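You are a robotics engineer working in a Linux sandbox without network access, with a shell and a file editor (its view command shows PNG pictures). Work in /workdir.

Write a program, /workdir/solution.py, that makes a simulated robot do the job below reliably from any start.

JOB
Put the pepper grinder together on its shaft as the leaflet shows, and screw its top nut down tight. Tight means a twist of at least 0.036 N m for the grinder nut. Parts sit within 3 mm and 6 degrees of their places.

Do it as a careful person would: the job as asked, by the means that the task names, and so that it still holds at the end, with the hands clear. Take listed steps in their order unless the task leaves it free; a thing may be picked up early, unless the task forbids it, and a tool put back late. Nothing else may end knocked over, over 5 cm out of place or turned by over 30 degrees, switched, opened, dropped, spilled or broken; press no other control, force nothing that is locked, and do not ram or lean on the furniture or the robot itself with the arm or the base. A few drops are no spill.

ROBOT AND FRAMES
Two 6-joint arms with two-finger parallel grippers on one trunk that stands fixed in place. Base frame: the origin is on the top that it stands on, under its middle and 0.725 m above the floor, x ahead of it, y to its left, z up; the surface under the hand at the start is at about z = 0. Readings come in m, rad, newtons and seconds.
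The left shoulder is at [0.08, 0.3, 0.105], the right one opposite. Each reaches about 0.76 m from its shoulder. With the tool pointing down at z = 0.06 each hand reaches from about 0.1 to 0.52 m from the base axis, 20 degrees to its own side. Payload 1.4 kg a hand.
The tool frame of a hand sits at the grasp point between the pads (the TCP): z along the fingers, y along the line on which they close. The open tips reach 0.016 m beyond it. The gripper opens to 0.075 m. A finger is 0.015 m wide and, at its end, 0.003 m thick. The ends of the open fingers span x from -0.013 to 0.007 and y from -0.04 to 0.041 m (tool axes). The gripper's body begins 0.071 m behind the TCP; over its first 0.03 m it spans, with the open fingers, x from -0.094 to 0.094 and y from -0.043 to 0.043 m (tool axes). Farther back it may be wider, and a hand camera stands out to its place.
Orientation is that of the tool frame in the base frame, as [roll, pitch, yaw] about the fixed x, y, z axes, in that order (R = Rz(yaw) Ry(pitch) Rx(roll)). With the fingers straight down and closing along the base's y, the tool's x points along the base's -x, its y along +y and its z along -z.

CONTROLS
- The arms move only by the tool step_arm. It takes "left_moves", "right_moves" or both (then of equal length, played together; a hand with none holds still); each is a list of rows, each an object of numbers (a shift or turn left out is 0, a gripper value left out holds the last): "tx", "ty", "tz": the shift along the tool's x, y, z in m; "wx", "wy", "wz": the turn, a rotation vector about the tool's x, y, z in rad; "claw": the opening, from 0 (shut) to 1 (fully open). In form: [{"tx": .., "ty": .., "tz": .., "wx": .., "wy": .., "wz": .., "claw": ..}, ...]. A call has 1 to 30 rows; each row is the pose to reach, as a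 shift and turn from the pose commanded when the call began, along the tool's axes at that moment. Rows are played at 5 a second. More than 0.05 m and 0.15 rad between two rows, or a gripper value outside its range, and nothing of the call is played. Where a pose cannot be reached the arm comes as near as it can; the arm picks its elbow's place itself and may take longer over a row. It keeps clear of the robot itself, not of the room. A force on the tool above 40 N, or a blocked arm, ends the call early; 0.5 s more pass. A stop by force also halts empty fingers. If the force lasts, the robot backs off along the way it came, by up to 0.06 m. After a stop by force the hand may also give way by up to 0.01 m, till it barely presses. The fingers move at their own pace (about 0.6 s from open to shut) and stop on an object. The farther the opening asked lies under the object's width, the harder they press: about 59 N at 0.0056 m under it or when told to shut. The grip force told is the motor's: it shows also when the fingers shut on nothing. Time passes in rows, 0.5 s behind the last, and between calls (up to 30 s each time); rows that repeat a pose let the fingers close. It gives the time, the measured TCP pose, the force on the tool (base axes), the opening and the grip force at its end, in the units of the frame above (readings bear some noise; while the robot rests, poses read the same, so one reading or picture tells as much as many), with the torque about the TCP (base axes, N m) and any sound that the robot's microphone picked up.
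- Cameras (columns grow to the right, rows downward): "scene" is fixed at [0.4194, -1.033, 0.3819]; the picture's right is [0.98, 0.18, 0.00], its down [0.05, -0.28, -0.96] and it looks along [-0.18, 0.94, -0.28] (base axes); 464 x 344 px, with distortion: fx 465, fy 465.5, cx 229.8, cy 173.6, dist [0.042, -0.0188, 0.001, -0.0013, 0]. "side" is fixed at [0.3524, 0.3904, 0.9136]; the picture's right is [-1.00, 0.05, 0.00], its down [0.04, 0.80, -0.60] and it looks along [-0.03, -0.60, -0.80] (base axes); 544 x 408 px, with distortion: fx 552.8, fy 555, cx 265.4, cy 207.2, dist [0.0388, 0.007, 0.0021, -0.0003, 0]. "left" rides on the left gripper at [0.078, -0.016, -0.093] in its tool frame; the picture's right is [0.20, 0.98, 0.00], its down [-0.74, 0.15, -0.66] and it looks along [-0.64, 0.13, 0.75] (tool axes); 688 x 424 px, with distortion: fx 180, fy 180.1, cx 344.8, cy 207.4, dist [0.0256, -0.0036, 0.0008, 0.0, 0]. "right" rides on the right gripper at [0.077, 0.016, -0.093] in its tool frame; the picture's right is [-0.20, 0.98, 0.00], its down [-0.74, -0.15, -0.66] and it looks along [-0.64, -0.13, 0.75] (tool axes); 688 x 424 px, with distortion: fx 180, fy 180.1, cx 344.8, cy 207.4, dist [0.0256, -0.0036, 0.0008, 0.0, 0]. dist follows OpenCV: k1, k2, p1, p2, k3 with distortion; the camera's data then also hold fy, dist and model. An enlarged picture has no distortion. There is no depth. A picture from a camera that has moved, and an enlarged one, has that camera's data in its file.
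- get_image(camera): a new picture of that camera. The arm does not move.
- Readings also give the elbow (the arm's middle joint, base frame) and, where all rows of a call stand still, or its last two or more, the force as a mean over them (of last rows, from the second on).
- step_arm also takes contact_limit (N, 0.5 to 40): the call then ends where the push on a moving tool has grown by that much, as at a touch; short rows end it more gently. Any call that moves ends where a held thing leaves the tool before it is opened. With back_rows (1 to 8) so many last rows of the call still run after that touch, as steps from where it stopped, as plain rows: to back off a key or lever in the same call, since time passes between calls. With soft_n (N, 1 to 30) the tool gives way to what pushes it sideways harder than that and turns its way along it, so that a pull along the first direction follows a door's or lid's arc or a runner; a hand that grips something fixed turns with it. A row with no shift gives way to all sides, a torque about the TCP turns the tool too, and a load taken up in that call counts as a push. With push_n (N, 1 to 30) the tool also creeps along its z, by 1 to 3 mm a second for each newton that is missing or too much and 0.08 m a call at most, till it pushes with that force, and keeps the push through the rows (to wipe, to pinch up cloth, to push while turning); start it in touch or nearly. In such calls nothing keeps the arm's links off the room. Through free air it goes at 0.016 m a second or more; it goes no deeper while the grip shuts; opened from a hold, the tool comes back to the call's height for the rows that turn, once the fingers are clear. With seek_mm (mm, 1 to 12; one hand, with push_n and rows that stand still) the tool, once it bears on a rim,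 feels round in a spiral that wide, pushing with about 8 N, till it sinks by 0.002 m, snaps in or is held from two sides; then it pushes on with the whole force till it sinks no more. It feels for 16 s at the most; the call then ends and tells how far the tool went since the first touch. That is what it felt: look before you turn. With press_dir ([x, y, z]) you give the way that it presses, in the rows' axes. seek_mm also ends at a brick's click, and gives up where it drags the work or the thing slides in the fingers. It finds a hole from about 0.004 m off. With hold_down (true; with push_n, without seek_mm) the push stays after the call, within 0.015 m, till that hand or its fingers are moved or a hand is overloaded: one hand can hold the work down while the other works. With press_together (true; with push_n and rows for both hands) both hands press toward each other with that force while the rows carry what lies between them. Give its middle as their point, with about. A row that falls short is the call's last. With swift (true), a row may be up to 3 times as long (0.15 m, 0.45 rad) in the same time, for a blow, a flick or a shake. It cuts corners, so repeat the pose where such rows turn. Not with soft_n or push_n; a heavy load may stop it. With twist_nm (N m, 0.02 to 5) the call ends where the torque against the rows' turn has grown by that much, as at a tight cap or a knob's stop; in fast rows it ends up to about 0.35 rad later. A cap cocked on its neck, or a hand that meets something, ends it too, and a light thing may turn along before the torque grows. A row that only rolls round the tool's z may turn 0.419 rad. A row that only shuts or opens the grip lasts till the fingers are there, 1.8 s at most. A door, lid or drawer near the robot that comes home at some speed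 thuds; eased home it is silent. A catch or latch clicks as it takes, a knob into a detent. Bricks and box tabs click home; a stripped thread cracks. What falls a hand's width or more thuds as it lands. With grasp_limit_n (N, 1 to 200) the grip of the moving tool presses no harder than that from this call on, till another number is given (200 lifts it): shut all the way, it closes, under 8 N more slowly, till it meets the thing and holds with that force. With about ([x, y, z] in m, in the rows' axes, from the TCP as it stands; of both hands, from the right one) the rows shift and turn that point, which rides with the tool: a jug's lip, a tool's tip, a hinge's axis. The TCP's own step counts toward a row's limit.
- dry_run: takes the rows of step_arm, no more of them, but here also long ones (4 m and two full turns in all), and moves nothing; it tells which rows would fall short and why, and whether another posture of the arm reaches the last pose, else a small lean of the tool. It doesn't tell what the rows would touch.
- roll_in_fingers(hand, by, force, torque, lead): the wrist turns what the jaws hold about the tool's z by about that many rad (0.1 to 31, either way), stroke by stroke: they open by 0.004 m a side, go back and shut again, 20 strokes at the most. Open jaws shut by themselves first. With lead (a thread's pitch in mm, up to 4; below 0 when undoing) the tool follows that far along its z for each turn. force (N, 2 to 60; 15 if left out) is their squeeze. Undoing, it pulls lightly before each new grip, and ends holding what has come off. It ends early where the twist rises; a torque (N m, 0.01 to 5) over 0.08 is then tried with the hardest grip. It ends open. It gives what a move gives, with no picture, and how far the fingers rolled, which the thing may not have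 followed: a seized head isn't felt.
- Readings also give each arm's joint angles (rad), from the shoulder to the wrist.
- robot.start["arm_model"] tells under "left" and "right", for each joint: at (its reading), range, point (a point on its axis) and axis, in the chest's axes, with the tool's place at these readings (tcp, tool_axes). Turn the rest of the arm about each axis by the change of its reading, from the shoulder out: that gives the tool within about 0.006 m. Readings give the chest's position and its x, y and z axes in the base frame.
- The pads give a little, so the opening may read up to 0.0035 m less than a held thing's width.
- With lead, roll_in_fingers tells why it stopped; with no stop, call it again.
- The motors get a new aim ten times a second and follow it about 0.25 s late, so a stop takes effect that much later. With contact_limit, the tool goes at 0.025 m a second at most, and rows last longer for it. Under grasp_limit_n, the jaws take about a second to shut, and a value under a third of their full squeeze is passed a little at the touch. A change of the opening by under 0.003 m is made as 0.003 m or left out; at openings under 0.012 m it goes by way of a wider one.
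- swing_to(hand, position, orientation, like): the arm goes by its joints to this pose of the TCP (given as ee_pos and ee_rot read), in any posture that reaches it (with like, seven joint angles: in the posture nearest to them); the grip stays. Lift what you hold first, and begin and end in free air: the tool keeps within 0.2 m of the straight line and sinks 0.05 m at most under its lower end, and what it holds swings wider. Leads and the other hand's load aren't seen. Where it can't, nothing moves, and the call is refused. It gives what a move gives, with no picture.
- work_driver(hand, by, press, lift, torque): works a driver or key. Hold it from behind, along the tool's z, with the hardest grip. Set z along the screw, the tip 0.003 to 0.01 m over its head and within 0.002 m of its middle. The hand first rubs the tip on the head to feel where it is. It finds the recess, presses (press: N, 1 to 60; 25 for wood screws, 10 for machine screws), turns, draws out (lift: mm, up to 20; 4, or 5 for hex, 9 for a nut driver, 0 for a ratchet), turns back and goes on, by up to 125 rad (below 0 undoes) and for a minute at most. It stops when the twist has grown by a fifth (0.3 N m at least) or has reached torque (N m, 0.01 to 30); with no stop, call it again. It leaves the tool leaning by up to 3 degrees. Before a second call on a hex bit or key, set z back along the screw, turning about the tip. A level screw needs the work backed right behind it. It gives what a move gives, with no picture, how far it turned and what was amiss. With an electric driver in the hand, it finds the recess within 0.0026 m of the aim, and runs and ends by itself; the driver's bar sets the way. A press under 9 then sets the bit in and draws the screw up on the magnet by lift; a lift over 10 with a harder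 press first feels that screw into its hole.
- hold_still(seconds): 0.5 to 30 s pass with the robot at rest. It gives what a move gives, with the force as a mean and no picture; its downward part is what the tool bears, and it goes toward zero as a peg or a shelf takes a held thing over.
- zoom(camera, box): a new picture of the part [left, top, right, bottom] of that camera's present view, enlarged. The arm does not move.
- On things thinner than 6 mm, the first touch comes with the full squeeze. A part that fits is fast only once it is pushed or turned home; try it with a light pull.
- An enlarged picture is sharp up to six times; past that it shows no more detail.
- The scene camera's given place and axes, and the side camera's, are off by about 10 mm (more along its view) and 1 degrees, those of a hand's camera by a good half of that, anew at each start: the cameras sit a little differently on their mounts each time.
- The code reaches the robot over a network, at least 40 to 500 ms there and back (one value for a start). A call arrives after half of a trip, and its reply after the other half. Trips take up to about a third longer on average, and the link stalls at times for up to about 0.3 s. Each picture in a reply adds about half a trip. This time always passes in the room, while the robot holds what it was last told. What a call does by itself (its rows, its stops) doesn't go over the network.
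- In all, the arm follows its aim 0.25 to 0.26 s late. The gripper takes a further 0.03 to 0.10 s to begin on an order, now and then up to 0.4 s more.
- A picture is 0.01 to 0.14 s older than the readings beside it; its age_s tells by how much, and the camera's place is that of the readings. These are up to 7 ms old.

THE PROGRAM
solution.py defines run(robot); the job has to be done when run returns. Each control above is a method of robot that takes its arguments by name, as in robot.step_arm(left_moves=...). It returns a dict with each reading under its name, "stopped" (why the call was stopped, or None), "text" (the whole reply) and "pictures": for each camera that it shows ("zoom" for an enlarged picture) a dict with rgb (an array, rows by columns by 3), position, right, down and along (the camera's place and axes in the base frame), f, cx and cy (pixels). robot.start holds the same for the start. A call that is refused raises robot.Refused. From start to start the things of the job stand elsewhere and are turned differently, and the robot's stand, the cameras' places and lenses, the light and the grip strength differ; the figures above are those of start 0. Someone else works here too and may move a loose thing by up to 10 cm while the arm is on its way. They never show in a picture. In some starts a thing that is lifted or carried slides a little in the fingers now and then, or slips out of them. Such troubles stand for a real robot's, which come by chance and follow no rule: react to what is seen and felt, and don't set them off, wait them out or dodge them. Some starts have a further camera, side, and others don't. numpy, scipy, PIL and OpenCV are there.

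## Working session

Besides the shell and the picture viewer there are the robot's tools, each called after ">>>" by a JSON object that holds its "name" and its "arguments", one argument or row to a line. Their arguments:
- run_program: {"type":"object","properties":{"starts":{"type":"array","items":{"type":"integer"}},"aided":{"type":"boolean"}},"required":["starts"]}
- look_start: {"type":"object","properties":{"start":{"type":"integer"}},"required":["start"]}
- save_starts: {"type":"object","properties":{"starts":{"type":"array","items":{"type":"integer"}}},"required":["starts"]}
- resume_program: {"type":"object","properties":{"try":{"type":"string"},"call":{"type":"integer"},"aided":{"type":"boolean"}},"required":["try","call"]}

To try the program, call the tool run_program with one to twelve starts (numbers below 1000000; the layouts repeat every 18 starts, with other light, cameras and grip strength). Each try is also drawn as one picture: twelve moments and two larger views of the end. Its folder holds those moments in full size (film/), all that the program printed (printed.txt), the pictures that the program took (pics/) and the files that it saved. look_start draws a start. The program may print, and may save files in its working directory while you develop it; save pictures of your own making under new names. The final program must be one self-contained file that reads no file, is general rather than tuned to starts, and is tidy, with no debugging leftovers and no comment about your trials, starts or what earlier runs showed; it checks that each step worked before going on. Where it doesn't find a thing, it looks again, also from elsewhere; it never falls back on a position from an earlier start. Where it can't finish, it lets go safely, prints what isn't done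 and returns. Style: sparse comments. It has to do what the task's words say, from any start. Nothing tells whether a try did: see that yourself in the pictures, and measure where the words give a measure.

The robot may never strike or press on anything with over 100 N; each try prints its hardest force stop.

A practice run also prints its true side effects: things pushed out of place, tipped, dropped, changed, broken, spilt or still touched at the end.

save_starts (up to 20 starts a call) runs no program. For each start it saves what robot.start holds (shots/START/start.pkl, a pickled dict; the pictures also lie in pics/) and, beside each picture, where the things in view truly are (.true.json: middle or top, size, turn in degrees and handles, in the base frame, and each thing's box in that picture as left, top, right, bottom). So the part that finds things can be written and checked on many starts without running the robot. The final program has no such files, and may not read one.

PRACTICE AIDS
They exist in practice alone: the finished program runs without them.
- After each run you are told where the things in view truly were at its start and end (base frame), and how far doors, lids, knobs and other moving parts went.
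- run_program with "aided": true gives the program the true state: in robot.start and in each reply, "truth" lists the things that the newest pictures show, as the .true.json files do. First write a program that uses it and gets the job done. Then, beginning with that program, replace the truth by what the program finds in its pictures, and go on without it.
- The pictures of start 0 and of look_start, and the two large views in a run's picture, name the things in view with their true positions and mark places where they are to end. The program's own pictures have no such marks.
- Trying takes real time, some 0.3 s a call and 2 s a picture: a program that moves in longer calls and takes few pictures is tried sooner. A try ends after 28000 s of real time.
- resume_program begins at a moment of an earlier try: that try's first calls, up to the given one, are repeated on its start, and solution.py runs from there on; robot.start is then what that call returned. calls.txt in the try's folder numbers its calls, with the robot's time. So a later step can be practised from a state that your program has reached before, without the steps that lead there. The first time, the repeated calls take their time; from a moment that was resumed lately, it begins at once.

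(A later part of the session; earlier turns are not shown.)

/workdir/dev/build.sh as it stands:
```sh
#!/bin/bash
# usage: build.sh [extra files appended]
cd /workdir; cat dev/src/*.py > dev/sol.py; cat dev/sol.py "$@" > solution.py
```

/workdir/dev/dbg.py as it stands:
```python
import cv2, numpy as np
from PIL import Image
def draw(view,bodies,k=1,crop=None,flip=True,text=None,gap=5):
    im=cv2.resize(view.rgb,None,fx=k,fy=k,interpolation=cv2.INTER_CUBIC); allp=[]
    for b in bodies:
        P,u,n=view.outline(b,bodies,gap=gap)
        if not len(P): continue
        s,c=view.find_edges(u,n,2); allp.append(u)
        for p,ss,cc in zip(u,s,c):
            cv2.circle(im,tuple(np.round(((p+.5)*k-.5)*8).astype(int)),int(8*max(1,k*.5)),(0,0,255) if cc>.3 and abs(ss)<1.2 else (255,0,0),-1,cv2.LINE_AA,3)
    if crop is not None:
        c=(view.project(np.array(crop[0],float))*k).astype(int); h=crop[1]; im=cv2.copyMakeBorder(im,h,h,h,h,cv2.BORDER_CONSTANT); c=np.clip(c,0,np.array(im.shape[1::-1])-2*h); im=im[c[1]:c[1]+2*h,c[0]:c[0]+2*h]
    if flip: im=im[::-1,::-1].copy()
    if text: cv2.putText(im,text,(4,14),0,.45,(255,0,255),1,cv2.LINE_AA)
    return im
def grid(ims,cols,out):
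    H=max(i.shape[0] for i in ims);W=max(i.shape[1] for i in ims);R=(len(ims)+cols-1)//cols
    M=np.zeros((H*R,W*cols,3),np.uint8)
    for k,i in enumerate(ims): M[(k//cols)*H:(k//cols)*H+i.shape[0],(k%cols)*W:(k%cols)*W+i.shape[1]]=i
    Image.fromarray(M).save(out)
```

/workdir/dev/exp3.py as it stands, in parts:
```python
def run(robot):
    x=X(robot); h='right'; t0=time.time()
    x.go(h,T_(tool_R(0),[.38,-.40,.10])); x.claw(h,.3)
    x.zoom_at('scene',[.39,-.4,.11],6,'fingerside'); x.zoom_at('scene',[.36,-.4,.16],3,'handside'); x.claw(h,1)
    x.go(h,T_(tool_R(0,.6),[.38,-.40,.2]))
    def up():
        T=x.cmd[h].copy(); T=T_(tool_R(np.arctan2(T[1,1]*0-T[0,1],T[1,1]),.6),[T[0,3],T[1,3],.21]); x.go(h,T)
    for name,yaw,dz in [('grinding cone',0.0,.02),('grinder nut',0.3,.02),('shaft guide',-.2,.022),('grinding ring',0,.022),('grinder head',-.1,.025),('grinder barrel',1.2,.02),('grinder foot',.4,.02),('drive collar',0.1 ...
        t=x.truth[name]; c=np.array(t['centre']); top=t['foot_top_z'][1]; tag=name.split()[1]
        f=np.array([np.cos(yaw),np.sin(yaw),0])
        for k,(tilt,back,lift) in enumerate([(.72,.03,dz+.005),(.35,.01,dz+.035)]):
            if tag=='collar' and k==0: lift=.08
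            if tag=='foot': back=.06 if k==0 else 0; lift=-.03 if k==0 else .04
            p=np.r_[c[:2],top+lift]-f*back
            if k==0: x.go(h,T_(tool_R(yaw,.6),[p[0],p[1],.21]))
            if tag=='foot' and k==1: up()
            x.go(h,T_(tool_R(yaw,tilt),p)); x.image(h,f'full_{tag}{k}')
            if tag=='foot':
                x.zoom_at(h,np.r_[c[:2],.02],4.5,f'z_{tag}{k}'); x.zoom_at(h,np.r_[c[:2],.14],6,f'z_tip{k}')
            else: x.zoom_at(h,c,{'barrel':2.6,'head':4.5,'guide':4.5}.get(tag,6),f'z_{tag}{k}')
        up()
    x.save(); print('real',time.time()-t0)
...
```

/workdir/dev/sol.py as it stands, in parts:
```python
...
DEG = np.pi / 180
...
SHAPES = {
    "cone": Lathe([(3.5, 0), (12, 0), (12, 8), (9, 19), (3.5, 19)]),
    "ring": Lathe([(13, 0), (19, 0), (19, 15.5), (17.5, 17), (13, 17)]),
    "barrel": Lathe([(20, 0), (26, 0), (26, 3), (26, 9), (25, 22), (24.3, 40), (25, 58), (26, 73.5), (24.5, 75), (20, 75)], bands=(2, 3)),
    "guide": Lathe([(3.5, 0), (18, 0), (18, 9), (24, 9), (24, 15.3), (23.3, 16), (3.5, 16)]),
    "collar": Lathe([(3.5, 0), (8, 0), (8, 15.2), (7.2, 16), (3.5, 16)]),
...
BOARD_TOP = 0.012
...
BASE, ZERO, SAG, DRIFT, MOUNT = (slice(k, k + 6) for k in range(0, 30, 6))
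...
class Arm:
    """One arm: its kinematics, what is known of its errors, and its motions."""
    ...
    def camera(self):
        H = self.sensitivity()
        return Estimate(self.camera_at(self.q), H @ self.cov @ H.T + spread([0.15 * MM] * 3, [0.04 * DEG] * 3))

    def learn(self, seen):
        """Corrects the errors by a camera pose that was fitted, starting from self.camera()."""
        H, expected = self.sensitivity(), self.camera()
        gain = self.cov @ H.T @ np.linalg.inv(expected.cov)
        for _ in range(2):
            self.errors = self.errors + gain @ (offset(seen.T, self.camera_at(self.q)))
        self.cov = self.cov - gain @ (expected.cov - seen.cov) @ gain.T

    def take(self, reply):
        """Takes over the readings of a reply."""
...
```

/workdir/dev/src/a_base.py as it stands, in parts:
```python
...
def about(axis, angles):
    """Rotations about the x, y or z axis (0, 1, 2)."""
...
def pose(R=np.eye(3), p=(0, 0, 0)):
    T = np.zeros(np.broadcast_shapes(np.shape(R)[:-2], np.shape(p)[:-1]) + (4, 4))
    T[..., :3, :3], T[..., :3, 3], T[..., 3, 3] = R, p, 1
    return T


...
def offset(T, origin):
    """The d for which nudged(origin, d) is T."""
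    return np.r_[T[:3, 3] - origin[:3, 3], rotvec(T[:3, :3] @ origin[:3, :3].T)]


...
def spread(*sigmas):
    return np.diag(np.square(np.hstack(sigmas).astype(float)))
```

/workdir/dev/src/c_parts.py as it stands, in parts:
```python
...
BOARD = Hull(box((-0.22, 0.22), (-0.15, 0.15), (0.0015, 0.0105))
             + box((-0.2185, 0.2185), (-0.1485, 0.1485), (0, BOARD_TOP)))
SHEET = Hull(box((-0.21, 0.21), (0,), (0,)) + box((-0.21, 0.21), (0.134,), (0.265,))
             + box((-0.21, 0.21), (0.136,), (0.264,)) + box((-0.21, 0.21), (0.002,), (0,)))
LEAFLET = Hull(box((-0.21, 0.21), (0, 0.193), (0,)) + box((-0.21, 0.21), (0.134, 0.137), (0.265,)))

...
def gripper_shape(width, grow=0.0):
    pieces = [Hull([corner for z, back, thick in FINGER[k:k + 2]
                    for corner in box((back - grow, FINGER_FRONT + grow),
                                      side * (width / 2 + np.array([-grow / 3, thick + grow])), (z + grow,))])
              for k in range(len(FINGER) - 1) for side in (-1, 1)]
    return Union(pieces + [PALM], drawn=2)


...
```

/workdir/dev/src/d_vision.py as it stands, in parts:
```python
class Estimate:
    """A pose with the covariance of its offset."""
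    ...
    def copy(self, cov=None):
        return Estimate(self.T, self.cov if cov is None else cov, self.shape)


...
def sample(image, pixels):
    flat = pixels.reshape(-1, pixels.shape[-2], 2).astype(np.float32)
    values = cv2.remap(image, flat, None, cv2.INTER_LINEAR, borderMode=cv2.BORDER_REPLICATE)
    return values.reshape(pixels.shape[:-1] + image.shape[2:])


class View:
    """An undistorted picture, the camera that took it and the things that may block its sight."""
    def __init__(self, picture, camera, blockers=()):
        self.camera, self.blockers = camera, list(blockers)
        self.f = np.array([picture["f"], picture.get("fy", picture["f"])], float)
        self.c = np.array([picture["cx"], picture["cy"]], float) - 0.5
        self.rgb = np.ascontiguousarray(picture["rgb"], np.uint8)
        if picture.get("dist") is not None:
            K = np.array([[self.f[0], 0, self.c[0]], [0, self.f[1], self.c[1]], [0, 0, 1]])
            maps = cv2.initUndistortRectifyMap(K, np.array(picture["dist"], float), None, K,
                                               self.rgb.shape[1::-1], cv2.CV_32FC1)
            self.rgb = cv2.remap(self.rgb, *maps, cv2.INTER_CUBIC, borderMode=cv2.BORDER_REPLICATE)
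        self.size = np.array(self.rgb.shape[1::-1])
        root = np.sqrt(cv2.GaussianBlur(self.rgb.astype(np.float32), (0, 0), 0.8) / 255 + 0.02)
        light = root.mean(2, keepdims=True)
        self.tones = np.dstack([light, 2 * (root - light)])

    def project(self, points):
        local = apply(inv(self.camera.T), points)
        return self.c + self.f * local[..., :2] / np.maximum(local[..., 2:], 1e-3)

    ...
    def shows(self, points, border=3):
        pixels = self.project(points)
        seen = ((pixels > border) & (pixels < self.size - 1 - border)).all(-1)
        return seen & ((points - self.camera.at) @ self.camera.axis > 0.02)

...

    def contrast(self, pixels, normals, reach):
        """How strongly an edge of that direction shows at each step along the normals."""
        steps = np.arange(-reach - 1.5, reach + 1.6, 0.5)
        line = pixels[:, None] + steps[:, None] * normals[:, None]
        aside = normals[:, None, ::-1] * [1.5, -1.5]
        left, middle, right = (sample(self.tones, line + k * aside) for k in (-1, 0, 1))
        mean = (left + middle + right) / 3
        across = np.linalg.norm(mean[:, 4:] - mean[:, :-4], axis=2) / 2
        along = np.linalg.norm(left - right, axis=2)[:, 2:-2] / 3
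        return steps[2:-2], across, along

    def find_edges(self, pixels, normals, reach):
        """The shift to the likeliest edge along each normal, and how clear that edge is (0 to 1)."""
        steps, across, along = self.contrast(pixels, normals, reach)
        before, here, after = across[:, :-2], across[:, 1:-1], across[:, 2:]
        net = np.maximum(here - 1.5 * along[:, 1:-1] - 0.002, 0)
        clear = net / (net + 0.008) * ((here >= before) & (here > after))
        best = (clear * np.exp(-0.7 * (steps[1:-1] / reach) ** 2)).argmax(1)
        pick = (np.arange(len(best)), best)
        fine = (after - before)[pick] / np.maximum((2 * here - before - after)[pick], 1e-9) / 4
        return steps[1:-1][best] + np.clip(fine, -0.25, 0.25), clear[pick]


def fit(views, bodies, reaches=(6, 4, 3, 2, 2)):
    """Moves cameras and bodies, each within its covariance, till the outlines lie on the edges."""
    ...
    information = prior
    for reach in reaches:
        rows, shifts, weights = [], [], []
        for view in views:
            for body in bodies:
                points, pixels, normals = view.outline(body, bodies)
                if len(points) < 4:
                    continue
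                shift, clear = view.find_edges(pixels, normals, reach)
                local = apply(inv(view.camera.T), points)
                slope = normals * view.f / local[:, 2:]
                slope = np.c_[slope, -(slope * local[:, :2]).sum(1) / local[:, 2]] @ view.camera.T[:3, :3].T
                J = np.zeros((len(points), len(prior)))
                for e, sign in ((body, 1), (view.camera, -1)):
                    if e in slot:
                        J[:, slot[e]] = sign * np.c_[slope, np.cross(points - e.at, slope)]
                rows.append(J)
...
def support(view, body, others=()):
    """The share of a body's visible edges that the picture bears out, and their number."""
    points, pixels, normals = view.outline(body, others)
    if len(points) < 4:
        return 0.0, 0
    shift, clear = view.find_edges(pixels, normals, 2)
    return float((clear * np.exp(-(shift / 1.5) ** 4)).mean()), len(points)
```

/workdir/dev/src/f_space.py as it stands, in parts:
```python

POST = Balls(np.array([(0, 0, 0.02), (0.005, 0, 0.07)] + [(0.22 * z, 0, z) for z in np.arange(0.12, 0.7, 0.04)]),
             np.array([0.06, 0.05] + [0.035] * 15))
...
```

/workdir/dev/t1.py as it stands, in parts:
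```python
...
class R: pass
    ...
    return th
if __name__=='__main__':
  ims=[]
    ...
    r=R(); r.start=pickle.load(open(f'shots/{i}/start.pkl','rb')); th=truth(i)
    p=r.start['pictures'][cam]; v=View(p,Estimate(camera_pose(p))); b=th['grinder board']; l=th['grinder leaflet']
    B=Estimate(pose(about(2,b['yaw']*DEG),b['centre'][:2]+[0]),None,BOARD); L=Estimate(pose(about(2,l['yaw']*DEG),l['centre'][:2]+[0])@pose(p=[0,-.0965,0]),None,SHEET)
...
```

View /workdir/dev/m.png

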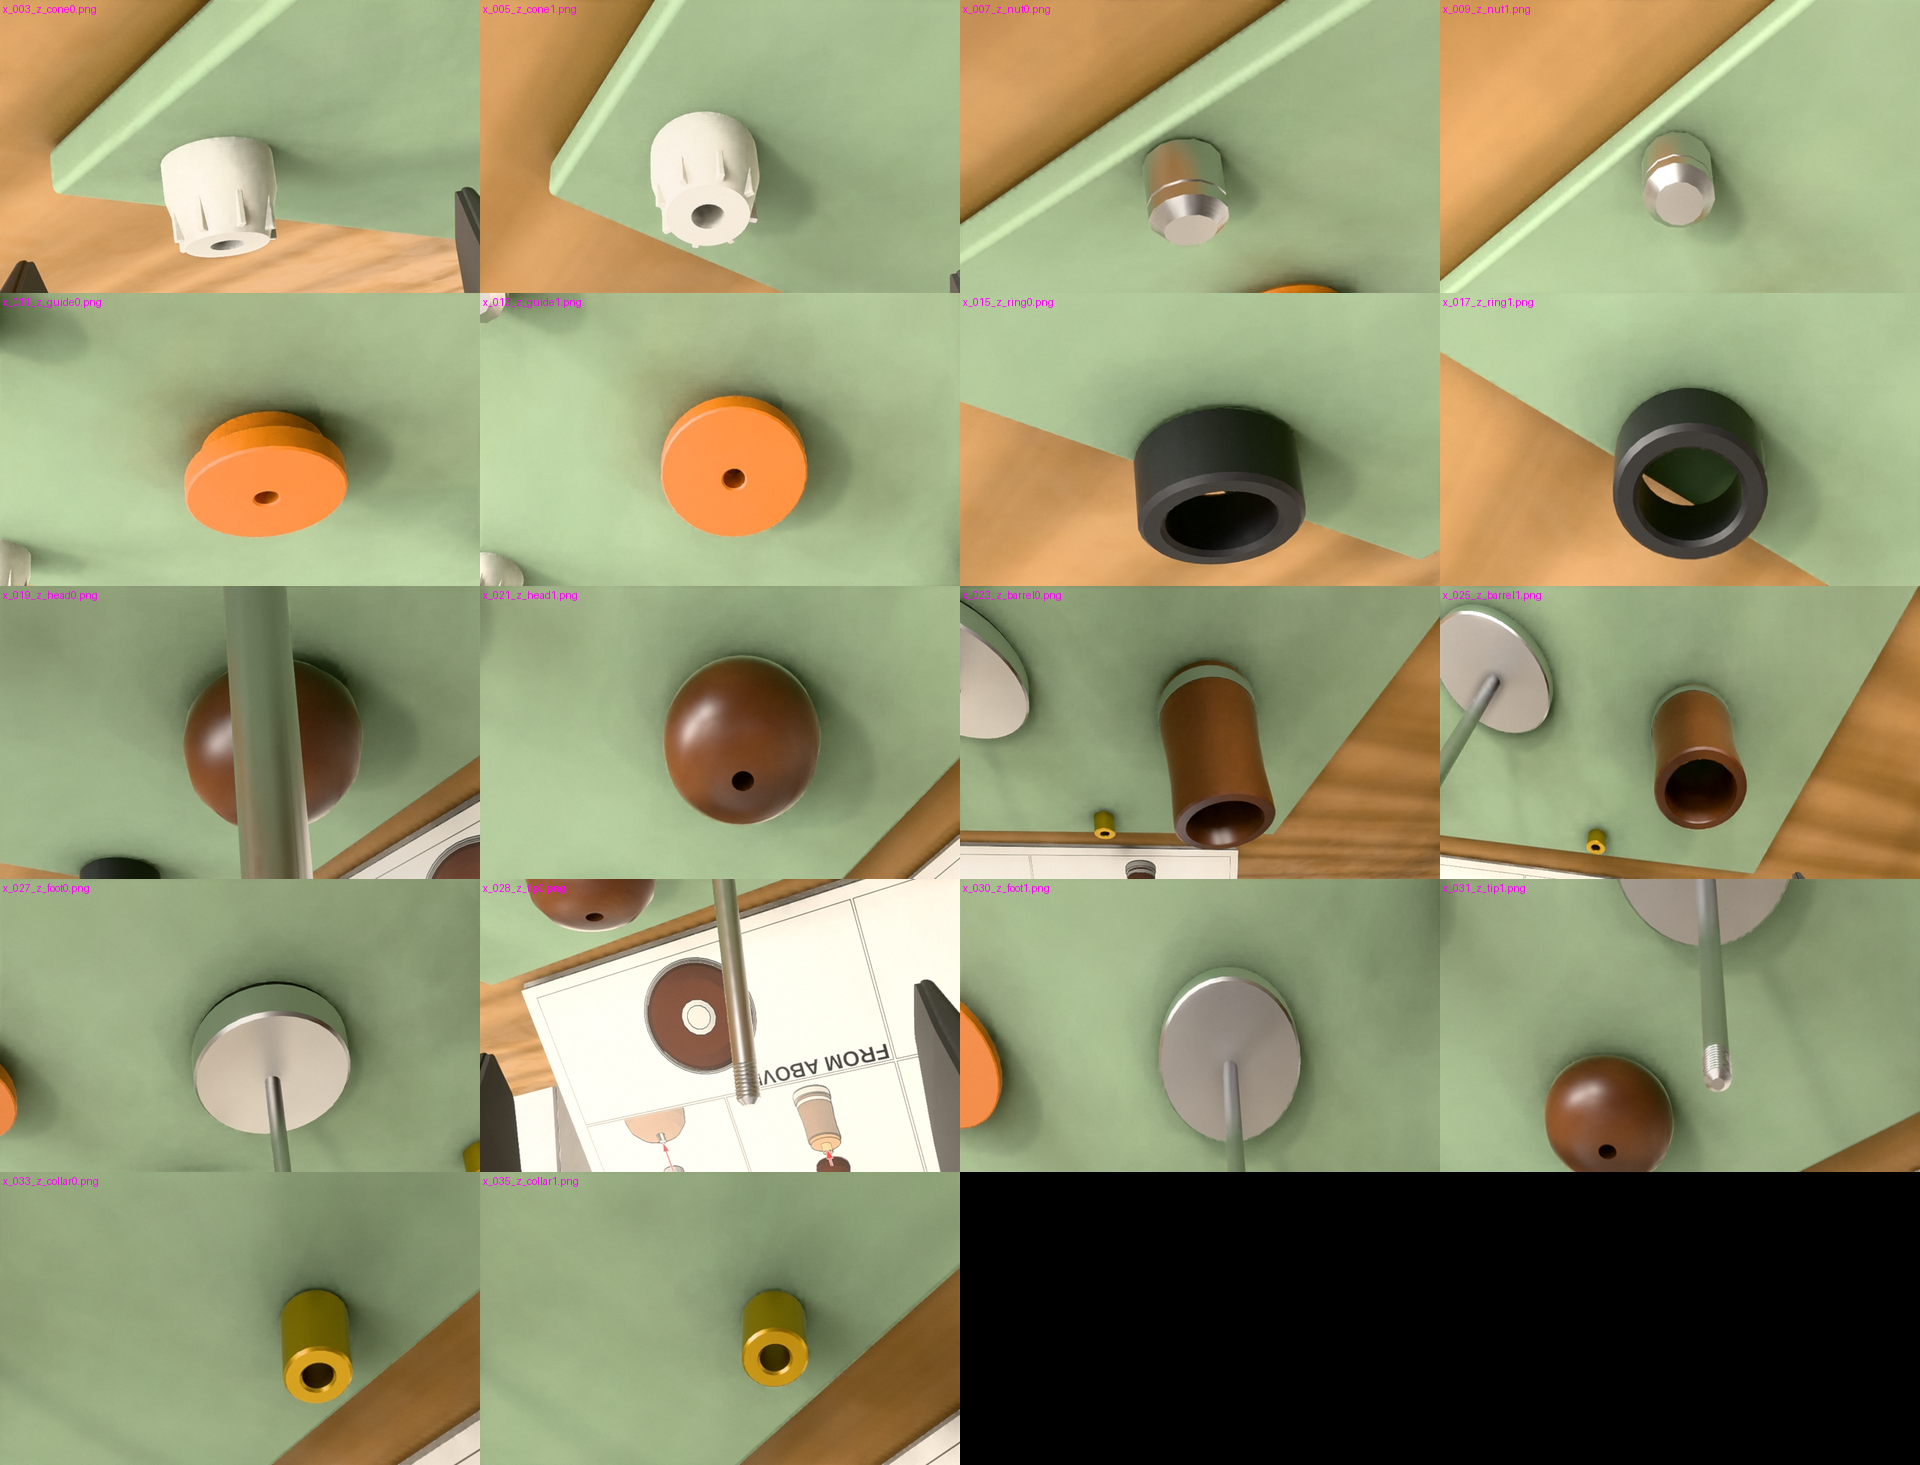

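```bash
cd /workdir; python - <<'EOF'
import re
p='dev/src/c_parts.py'; s=open(p).read()
s=s.replace("(0.134,), (0.265,))","(0.146,), (0.265,))").replace("(0.136,), (0.264,))","(0.148,), (0.264,))").replace("(0.134, 0.137)","(0.144, 0.15)")
open(p,'w').write(s)
p='dev/src/f_space.py'; s=open(p).read()
s=s.replace("(0.005, 0, 0.07)] + [(0.22 * z, 0, z)","(-0.005, 0, 0.07)] + [(-0.2 * z, 0, z)")
open(p,'w').write(s)
p='dev/src/d_vision.py'; s=open(p).read()
s=s.replace("""        self.tones = np.dstack([light, 2 * (root - light)])
""","""        self.tones = np.dstack([light, 2 * (root - light)])
        self.green = np.log(root[..., 1:2] / root[..., :1])
""")
s=s.replace('''    def contrast(self, pixels, normals, reach):
        """How strongly an edge of that direction shows at each step along the normals."""''','''    def contrast(self, pixels, normals, reach, green):
        """How strongly an edge shows at each step along the normals; with green, only one that ends it."""''')
s=s.replace("""(sample(self.tones, line + k * aside) for k in (-1, 0, 1))
        mean = (left + middle + right) / 3
        across = np.linalg.norm(mean[:, 4:] - mean[:, :-4], axis=2) / 2
""","""(sample(self.green if green else self.tones, line + k * aside) for k in (-1, 0, 1))
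        mean = (left + middle + right) / 3
        fall = (mean[:, :-4] - mean[:, 4:]) / 2
        across = fall[..., 0] if green else np.linalg.norm(fall, axis=2)
""")
s=s.replace("def find_edges(self, pixels, normals, reach):","def find_edges(self, pixels, normals, reach, green=False):")
s=s.replace("self.contrast(pixels, normals, reach)\n","self.contrast(pixels, normals, reach, green)\n")
s=s.replace("shift, clear = view.find_edges(pixels, normals, reach)","shift, clear = view.find_edges(pixels, normals, reach, body.shape is BOARD)")
s=s.replace("shift, clear = view.find_edges(pixels, normals, 2)","shift, clear = view.find_edges(pixels, normals, 2, body.shape is BOARD)")
open(p,'w').write(s)
p='dev/dbg.py'; s=open(p).read()
s=s.replace("view.find_edges(u,n,2)","view.find_edges(u,n,2,getattr(b.shape,'corners',np.zeros(1)).shape[0]==16 and abs(b.shape.corners[0,0])==.22)")
open(p,'w').write(s)
EOF
dev/build.sh dev/kin.py dev/xlib.py dev/exp3.py
cat > dev/t3.py <<'EOF'
from t1 import *
import sys
def replay(path,sides=('right',),show=None,verbose=True):
    D=pickle.load(open(path,'rb')); r=R(); r.start=D['start']; b=D['truth']['grinder board']; l=D['truth']['grinder leaflet']
    B=Estimate(pose(about(2,b['yaw']*DEG),b['centre'][:2]+[0]),None,BOARD)
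    arms={s:Arm(r,s) for s in sides}; ims=[]; out={}
    for rep in range(2):
      for k,e in enumerate(D['pics']):
        if e['cam'] not in arms: continue
        a=arms[e['cam']]; a.take(e['read'])
        if e['pic']['rgb'].shape[0]!=424: 
            out[k]=(a.camera(),a.tool); continue
        cam=a.camera(); T0=cam.T
        G=Estimate(a.tool,None,gripper_shape(a.width,.003))
        v=View(e['pic'],cam,[G])
        s=np.sqrt(np.diag(cam.cov)[3:].max())
        reaches=[x for x in (30,20,12,8) if x<s*180*6+4]+[5,3,2,2]
        fit([v],[B],reaches); a.learn(cam); sup=support(v,B)
        d=offset(cam.T,T0)
        if verbose: print(rep,k,e['tag'],'corr',d[:3]*1e3,d[3:]/DEG,'sup %.2f %d'%sup,'sd',np.sqrt(np.diag(cam.cov))[:3]*1e3)
        out[k]=(cam,a.tool)
        if rep==1: ims.append(dbg.draw(v,[B],text=e['tag']))
    for a in arms.values(): print(a.errors[BASE][:3]*1e3,a.errors[BASE][3:]/DEG,a.errors[ZERO]/DEG,a.errors[SAG]/DEG,a.errors[MOUNT][:3]*1e3,a.errors[MOUNT][3:]/DEG,np.sqrt(np.diag(a.cov))[MOUNT]*1e3)
    return D,B,arms,out,ims
if __name__=='__main__':
    D,B,arms,out,ims=replay(sys.argv[1]); dbg.grid([cv2.resize(i,None,fx=.7,fy=.7,interpolation=cv2.INTER_AREA) for i in ims[:16]],4,'dev/m.png')
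EOF
cd /workdir; PYTHONPATH=dev python dev/t3.py runs/007_start0/data.pkl
```

```text
Traceback (most recent call last):
  File "/workdir/dev/t3.py", line 1, in <module>
    from t1 import *
  File "/workdir/dev/t1.py", line 2, in <module>
    from sol import *
  File "/workdir/dev/sol.py", line 6, in <module>
    import cv2
ModuleNotFoundError: No module named 'cv2'
```

```bash
cd /workdir; echo $PYTHONPATH; python dev/t3.py runs/007_start0/data.pkl
```

```text
0 2 full_cone0 corr [-3.852  2.807 -3.556] [0.193 2.423 1.298] sup 0.54 304 sd [4.086 2.631 1.998]
0 4 full_cone1 corr [-1.074 -1.367  2.904] [ 0.228 -0.035  0.24 ] sup 0.75 187 sd [1.202 1.449 1.656]
0 6 full_nut0 corr [ 1.459 -0.256 -3.257] [-0.102 -0.228  0.029] sup 0.64 188 sd [1.484 1.377 0.833]
0 8 full_nut1 corr [-0.315  0.47   0.516] [-0.117 -0.04  -0.079] sup 0.70 167 sd [1.04  1.113 0.748]
0 10 full_guide0 corr [ 1.383  0.345 -0.864] [-0.244 -0.081  0.319] sup 0.67 272 sd [0.941 1.189 0.721]
0 12 full_guide1 corr [ 2.035 -1.419 -0.551] [0.174 0.138 0.121] sup 0.77 209 sd [0.731 1.068 0.559]
0 14 full_ring0 corr [ 0.214 -1.396  0.381] [-0.015  0.271 -0.208] sup 0.77 661 sd [1.225 0.759 0.728]
0 16 full_ring1 corr [-0.438  0.739 -0.633] [0.05  0.167 0.116] sup 0.78 656 sd [1.279 1.    1.363]
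0 18 full_head0 corr [ 1.571 -0.988 -0.666] [-0.048 -0.085 -0.015] sup 0.70 424 sd [0.705 1.025 0.488]
0 20 full_head1 corr [-0.949  0.171  0.401] [-0.088  0.088  0.151] sup 0.80 266 sd [0.671 0.993 0.474]
0 22 full_barrel0 corr [ 1.947  1.219 -0.49 ] [-0.628 -0.242 -0.05 ] sup 0.71 219 sd [0.929 1.154 0.587]
0 24 full_barrel1 corr [ 0.412 -0.238  0.251] [-0.052 -0.082 -0.221] sup 0.82 181 sd [0.932 1.093 0.696]
0 26 full_foot0 corr [-0.337  0.048  0.166] [0.001 0.047 0.323] sup 0.71 210 sd [0.483 0.774 0.437]
0 29 full_foot1 corr [ 0.708 -0.712 -0.251] [-0.131  0.098  0.093] sup 0.84 166 sd [0.701 1.011 0.345]
0 32 full_collar0 corr [ 0.437 -0.338  0.068] [ 0.047  0.007 -0.282] sup 0.80 221 sd [1.025 0.99  0.917]
0 34 full_collar1 corr [-0.237 -0.484  0.111] [-0.107 -0.127  0.049] sup 0.75 172 sd [1.166 1.012 1.186]
1 2 full_cone0 corr [0.284 0.172 0.171] [ 0.038 -0.076 -0.041] sup 0.56 286 sd [0.939 0.672 0.595]
1 4 full_cone1 corr [-0.257  0.418  0.148] [ 0.019 -0.098  0.116] sup 0.74 194 sd [0.552 0.628 0.77 ]
1 6 full_nut0 corr [-0.441  0.013 -0.231] [ 0.035  0.089 -0.046] sup 0.64 189 sd [0.721 0.686 0.597]
1 8 full_nut1 corr [-0.122  0.227  0.355] [-0.029 -0.073 -0.076] sup 0.70 170 sd [0.604 0.621 0.546]
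1 10 full_guide0 corr [-0.149  0.229 -0.084] [ 0.031 -0.033  0.169] sup 0.67 275 sd [0.564 0.644 0.461]
1 12 full_guide1 corr [ 0.589 -0.266 -0.329] [0.008 0.003 0.089] sup 0.77 209 sd [0.488 0.72  0.399]
1 14 full_ring0 corr [ 0.213 -0.406  0.277] [ 0.086  0.027 -0.201] sup 0.77 658 sd [0.847 0.582 0.514]
1 16 full_ring1 corr [-0.226  0.816 -0.158] [0.096 0.062 0.089] sup 0.78 654 sd [0.957 0.766 1.063]
1 18 full_head0 corr [ 1.017 -0.449 -0.367] [-0.007 -0.032 -0.11 ] sup 0.70 424 sd [0.625 0.723 0.411]
1 20 full_head1 corr [-0.689  0.062  0.332] [-0.046  0.079  0.13 ] sup 0.80 267 sd [0.535 0.782 0.404]
1 22 full_barrel0 corr [ 0.114  0.179 -0.212] [-0.179  0.025  0.007] sup 0.71 219 sd [0.716 0.845 0.506]
1 24 full_barrel1 corr [ 0.212 -0.183  0.199] [-0.02  -0.058 -0.215] sup 0.82 181 sd [0.712 0.877 0.542]
1 26 full_foot0 corr [-0.287  0.072  0.132] [0.003 0.04  0.307] sup 0.70 210 sd [0.411 0.611 0.387]
1 29 full_foot1 corr [ 0.541 -0.494 -0.307] [-0.121  0.08   0.083] sup 0.84 166 sd [0.582 0.839 0.297]
1 32 full_collar0 corr [ 0.481 -0.291  0.029] [ 0.046  0.014 -0.292] sup 0.80 221 sd [0.927 0.814 0.831]
1 34 full_collar1 corr [-0.13  -0.44   0.083] [-0.117 -0.109  0.05 ] sup 0.75 172 sd [1.061 0.87  1.086]
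[12.156 -0.819 -0.337] [ 0.146 -1.088  0.04 ] [ 0.007  0.361  1.267  1.458  0.279 -1.61 ] [0.    0.057 0.006 0.425 0.266 0.   ] [1.614 1.437 1.773] [-0.418  0.439 -0.202] [0.948 0.908 1.01  3.253 2.619 8.242]
```

View /workdir/dev/m.png

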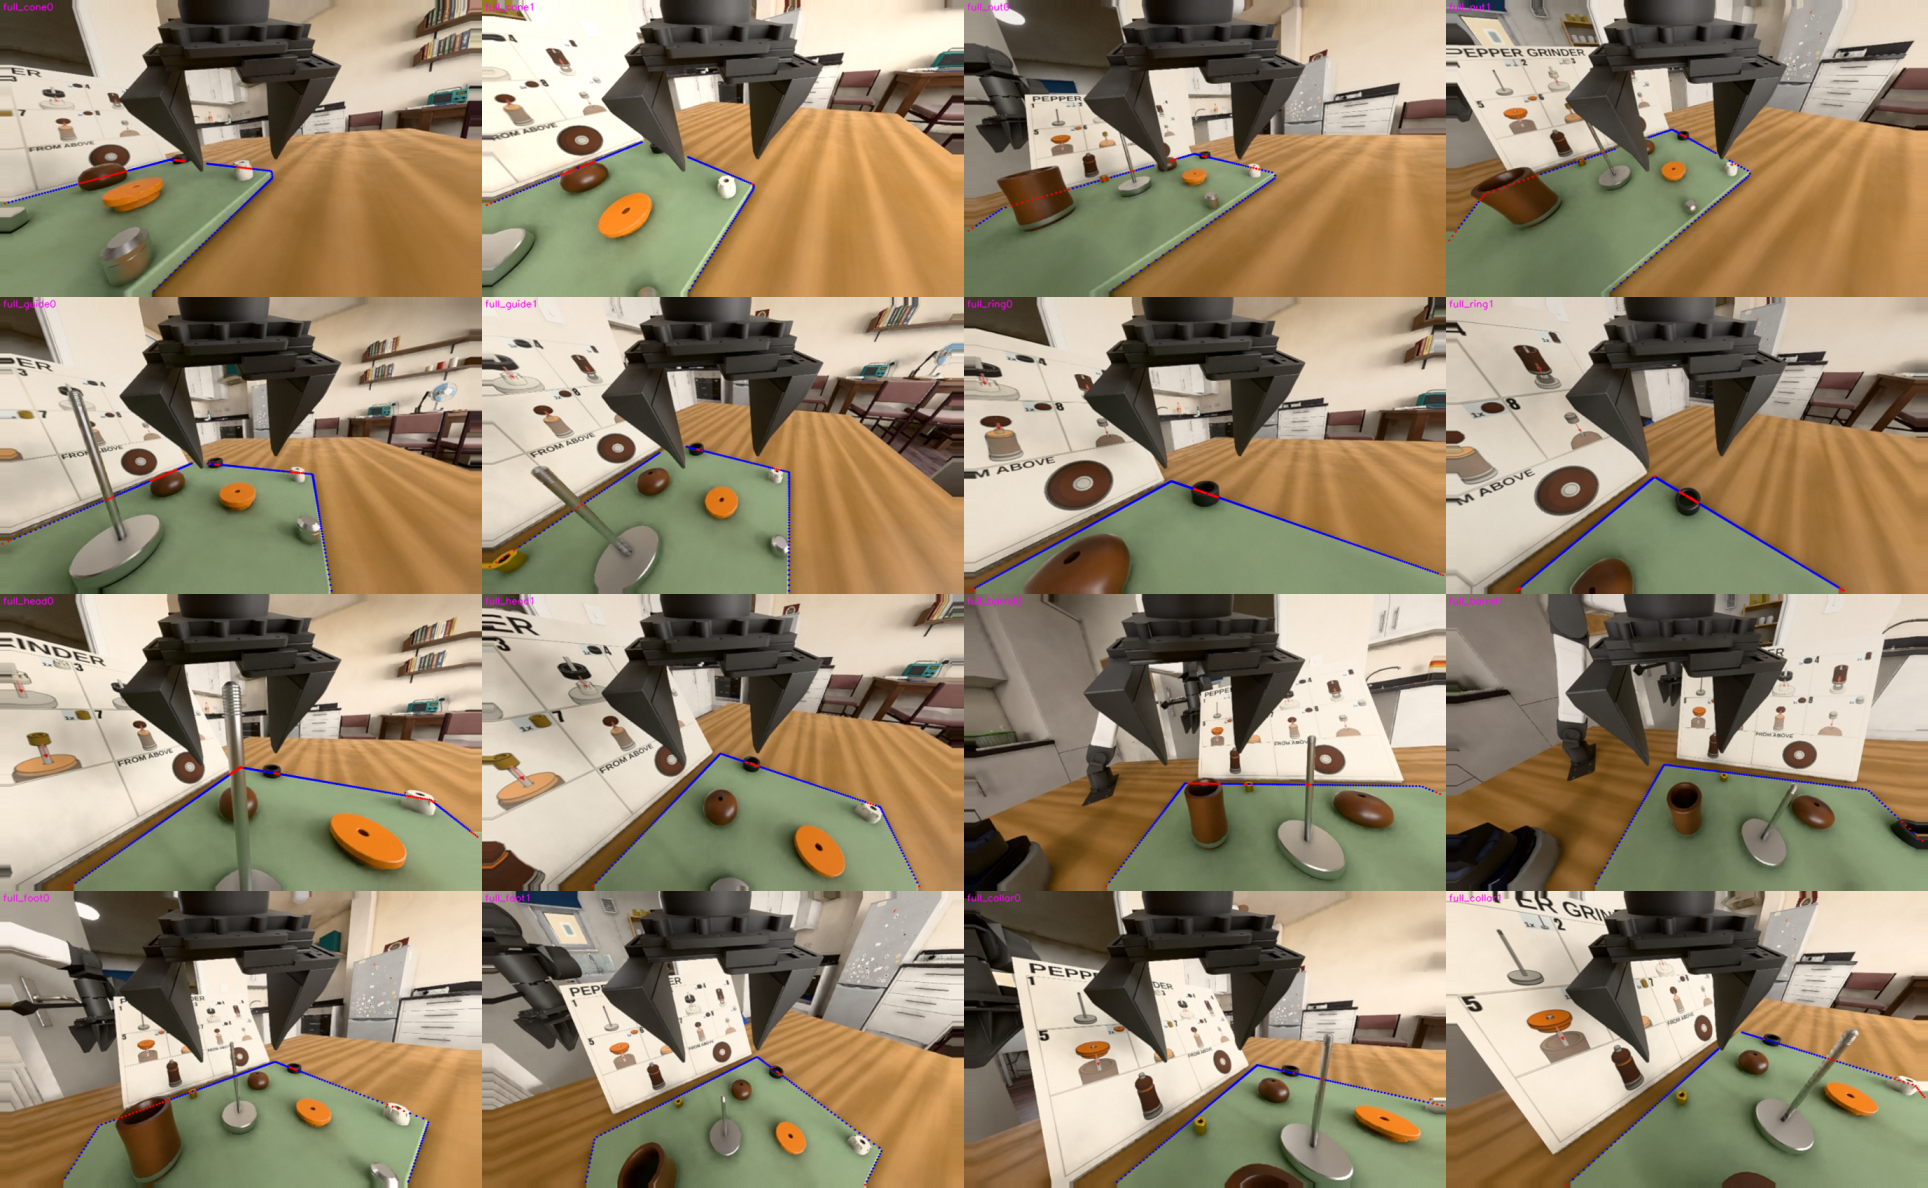

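```bash
cd /workdir; python - <<'EOF'
p='dev/src/d_vision.py'; s=open(p).read()
s=s.replace("""        if picture.get("dist") is not None:
""","""        self.size = np.array(self.rgb.shape[1::-1])
        self.bulge = 0.0
        if picture.get("dist") is not None:
            self.bulge = max(picture["dist"][0], 0)
""")
s=s.replace("""                                               self.rgb.shape[1::-1], cv2.CV_32FC1)""","""                                               tuple(self.size), cv2.CV_32FC1)""")
s=s.replace("""        self.size = np.array(self.rgb.shape[1::-1])
        root =""","""        root =""")
s=s.replace("""        pixels = self.project(points)
        seen = ((pixels""","""        pixels = self.project(points) - self.c
        pixels = self.c + pixels * (1 + self.bulge * ((pixels / self.f) ** 2).sum(-1, keepdims=True))
        seen = ((pixels""")
open(p,'w').write(s)
EOF
dev/build.sh dev/kin.py dev/xlib.py dev/exp3.py
cat > dev/t4.py <<'EOF'
from t3 import *
D,B,arms,out,_=replay('runs/007_start0/data.pkl',verbose=False)
N={'cone':'grinding cone','ring':'grinding ring','barrel':'grinder barrel','guide':'shaft guide','collar':'drive collar','head':'grinder head','nut':'grinder nut','foot':'grinder foot','tip':'grinder foot'}
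sets={}
for k,e in enumerate(D['pics']):
    if e['tag'].startswith('full'): last=k
    if e['tag'].startswith('z_'):
        n=e['tag'][2:-1]; n='foot' if n=='tip' else n
        sets.setdefault(n,[]).append((e['pic'],out[last][0],last))
pickle.dump(dict(sets={n:[(p,c.T,c.cov,l) for p,c,l in v] for n,v in sets.items()},truth=D['truth']),open('dev/sets.pkl','wb'))
ims=[]
for n,v in sets.items():
    t=D['truth'][N[n]]; S=SHAPES[n]
    for p,c,l in v:
        b=Estimate(pose(p=t['centre'][:2]+[BOARD_TOP+S.height/2]),spread([.003,.003,1e-4],[1e-3]*3),S)
        vw=View(p,c.copy()); vw.camera.cov=None
        fit([vw],[b],(20,12,8,5,3,2)); print(n,b.at*1e3,t['centre'],support(vw,b))
        ims.append(dbg.draw(vw,[b],k=1.5,crop=(b.at if n!='foot' else b.at+[0,0,-.05 if len(ims)%2==0 else .06],240)))
dbg.grid(ims[:8],4,'dev/m.png'); dbg.grid(ims[8:],4,'dev/m2.png')
EOF
python dev/t4.py
```

```text
[12.133 -1.115 -0.145] [ 0.155 -1.086  0.042] [ 0.003  0.324  1.339  1.398  0.27  -1.612] [ 0.     0.059 -0.003  0.46   0.329  0.   ] [1.491 1.688 1.905] [-0.404  0.437 -0.204] [0.956 0.965 1.017 3.269 2.628 8.242]
cone [ 370.801 -392.645   21.801] [0.371, -0.392, 0.022] (0.7019908300576011, 260)
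cone [ 370.299 -392.26    21.467] [0.371, -0.392, 0.022] (0.6753045196379068, 262)
nut [ 280.425 -320.17    20.484] [0.281, -0.32, 0.021] (0.463217878617495, 263)
nut [ 279.655 -320.141   20.503] [0.281, -0.32, 0.021] (0.5232155275285254, 244)
guide [ 355.424 -277.836   19.917] [0.356, -0.278, 0.02] (0.6409830150970478, 471)
guide [ 355.522 -278.442   19.96 ] [0.356, -0.278, 0.02] (0.6433108674324497, 427)
ring [ 518.412 -272.754   20.462] [0.518, -0.272, 0.021] (0.3492806989866195, 569)
ring [ 518.294 -272.841   20.497] [0.518, -0.272, 0.021] (0.27967624222966303, 623)
head [ 434.57  -180.54    27.499] [0.438, -0.18, 0.028] (0.2638306105357056, 265)
head [ 436.014 -181.66    27.512] [0.438, -0.18, 0.028] (0.41526767397596287, 217)
barrel [253.102 -76.689  49.488] [0.255, -0.075, 0.05] (0.5292527358778419, 504)
barrel [253.18  -76.25   49.498] [0.255, -0.075, 0.05] (0.6681222819854521, 461)
foot [ 333.505 -162.255   80.029] [0.332, -0.163, 0.08] (0.7620885744537749, 507)
foot [ 327.813 -164.401   79.976] [0.332, -0.163, 0.08] (0.6014714654198606, 195)
foot [ 332.421 -163.317   80.008] [0.332, -0.163, 0.08] (0.6634114591291986, 612)
foot [ 332.513 -163.369   79.998] [0.332, -0.163, 0.08] (0.5495073264673332, 476)
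collar [373.794 -43.203  19.986] [0.374, -0.042, 0.02] (0.46317084865771446, 262)
collar [374.393 -43.884  20.   ] [0.374, -0.042, 0.02] (0.46545582284701703, 253)
```

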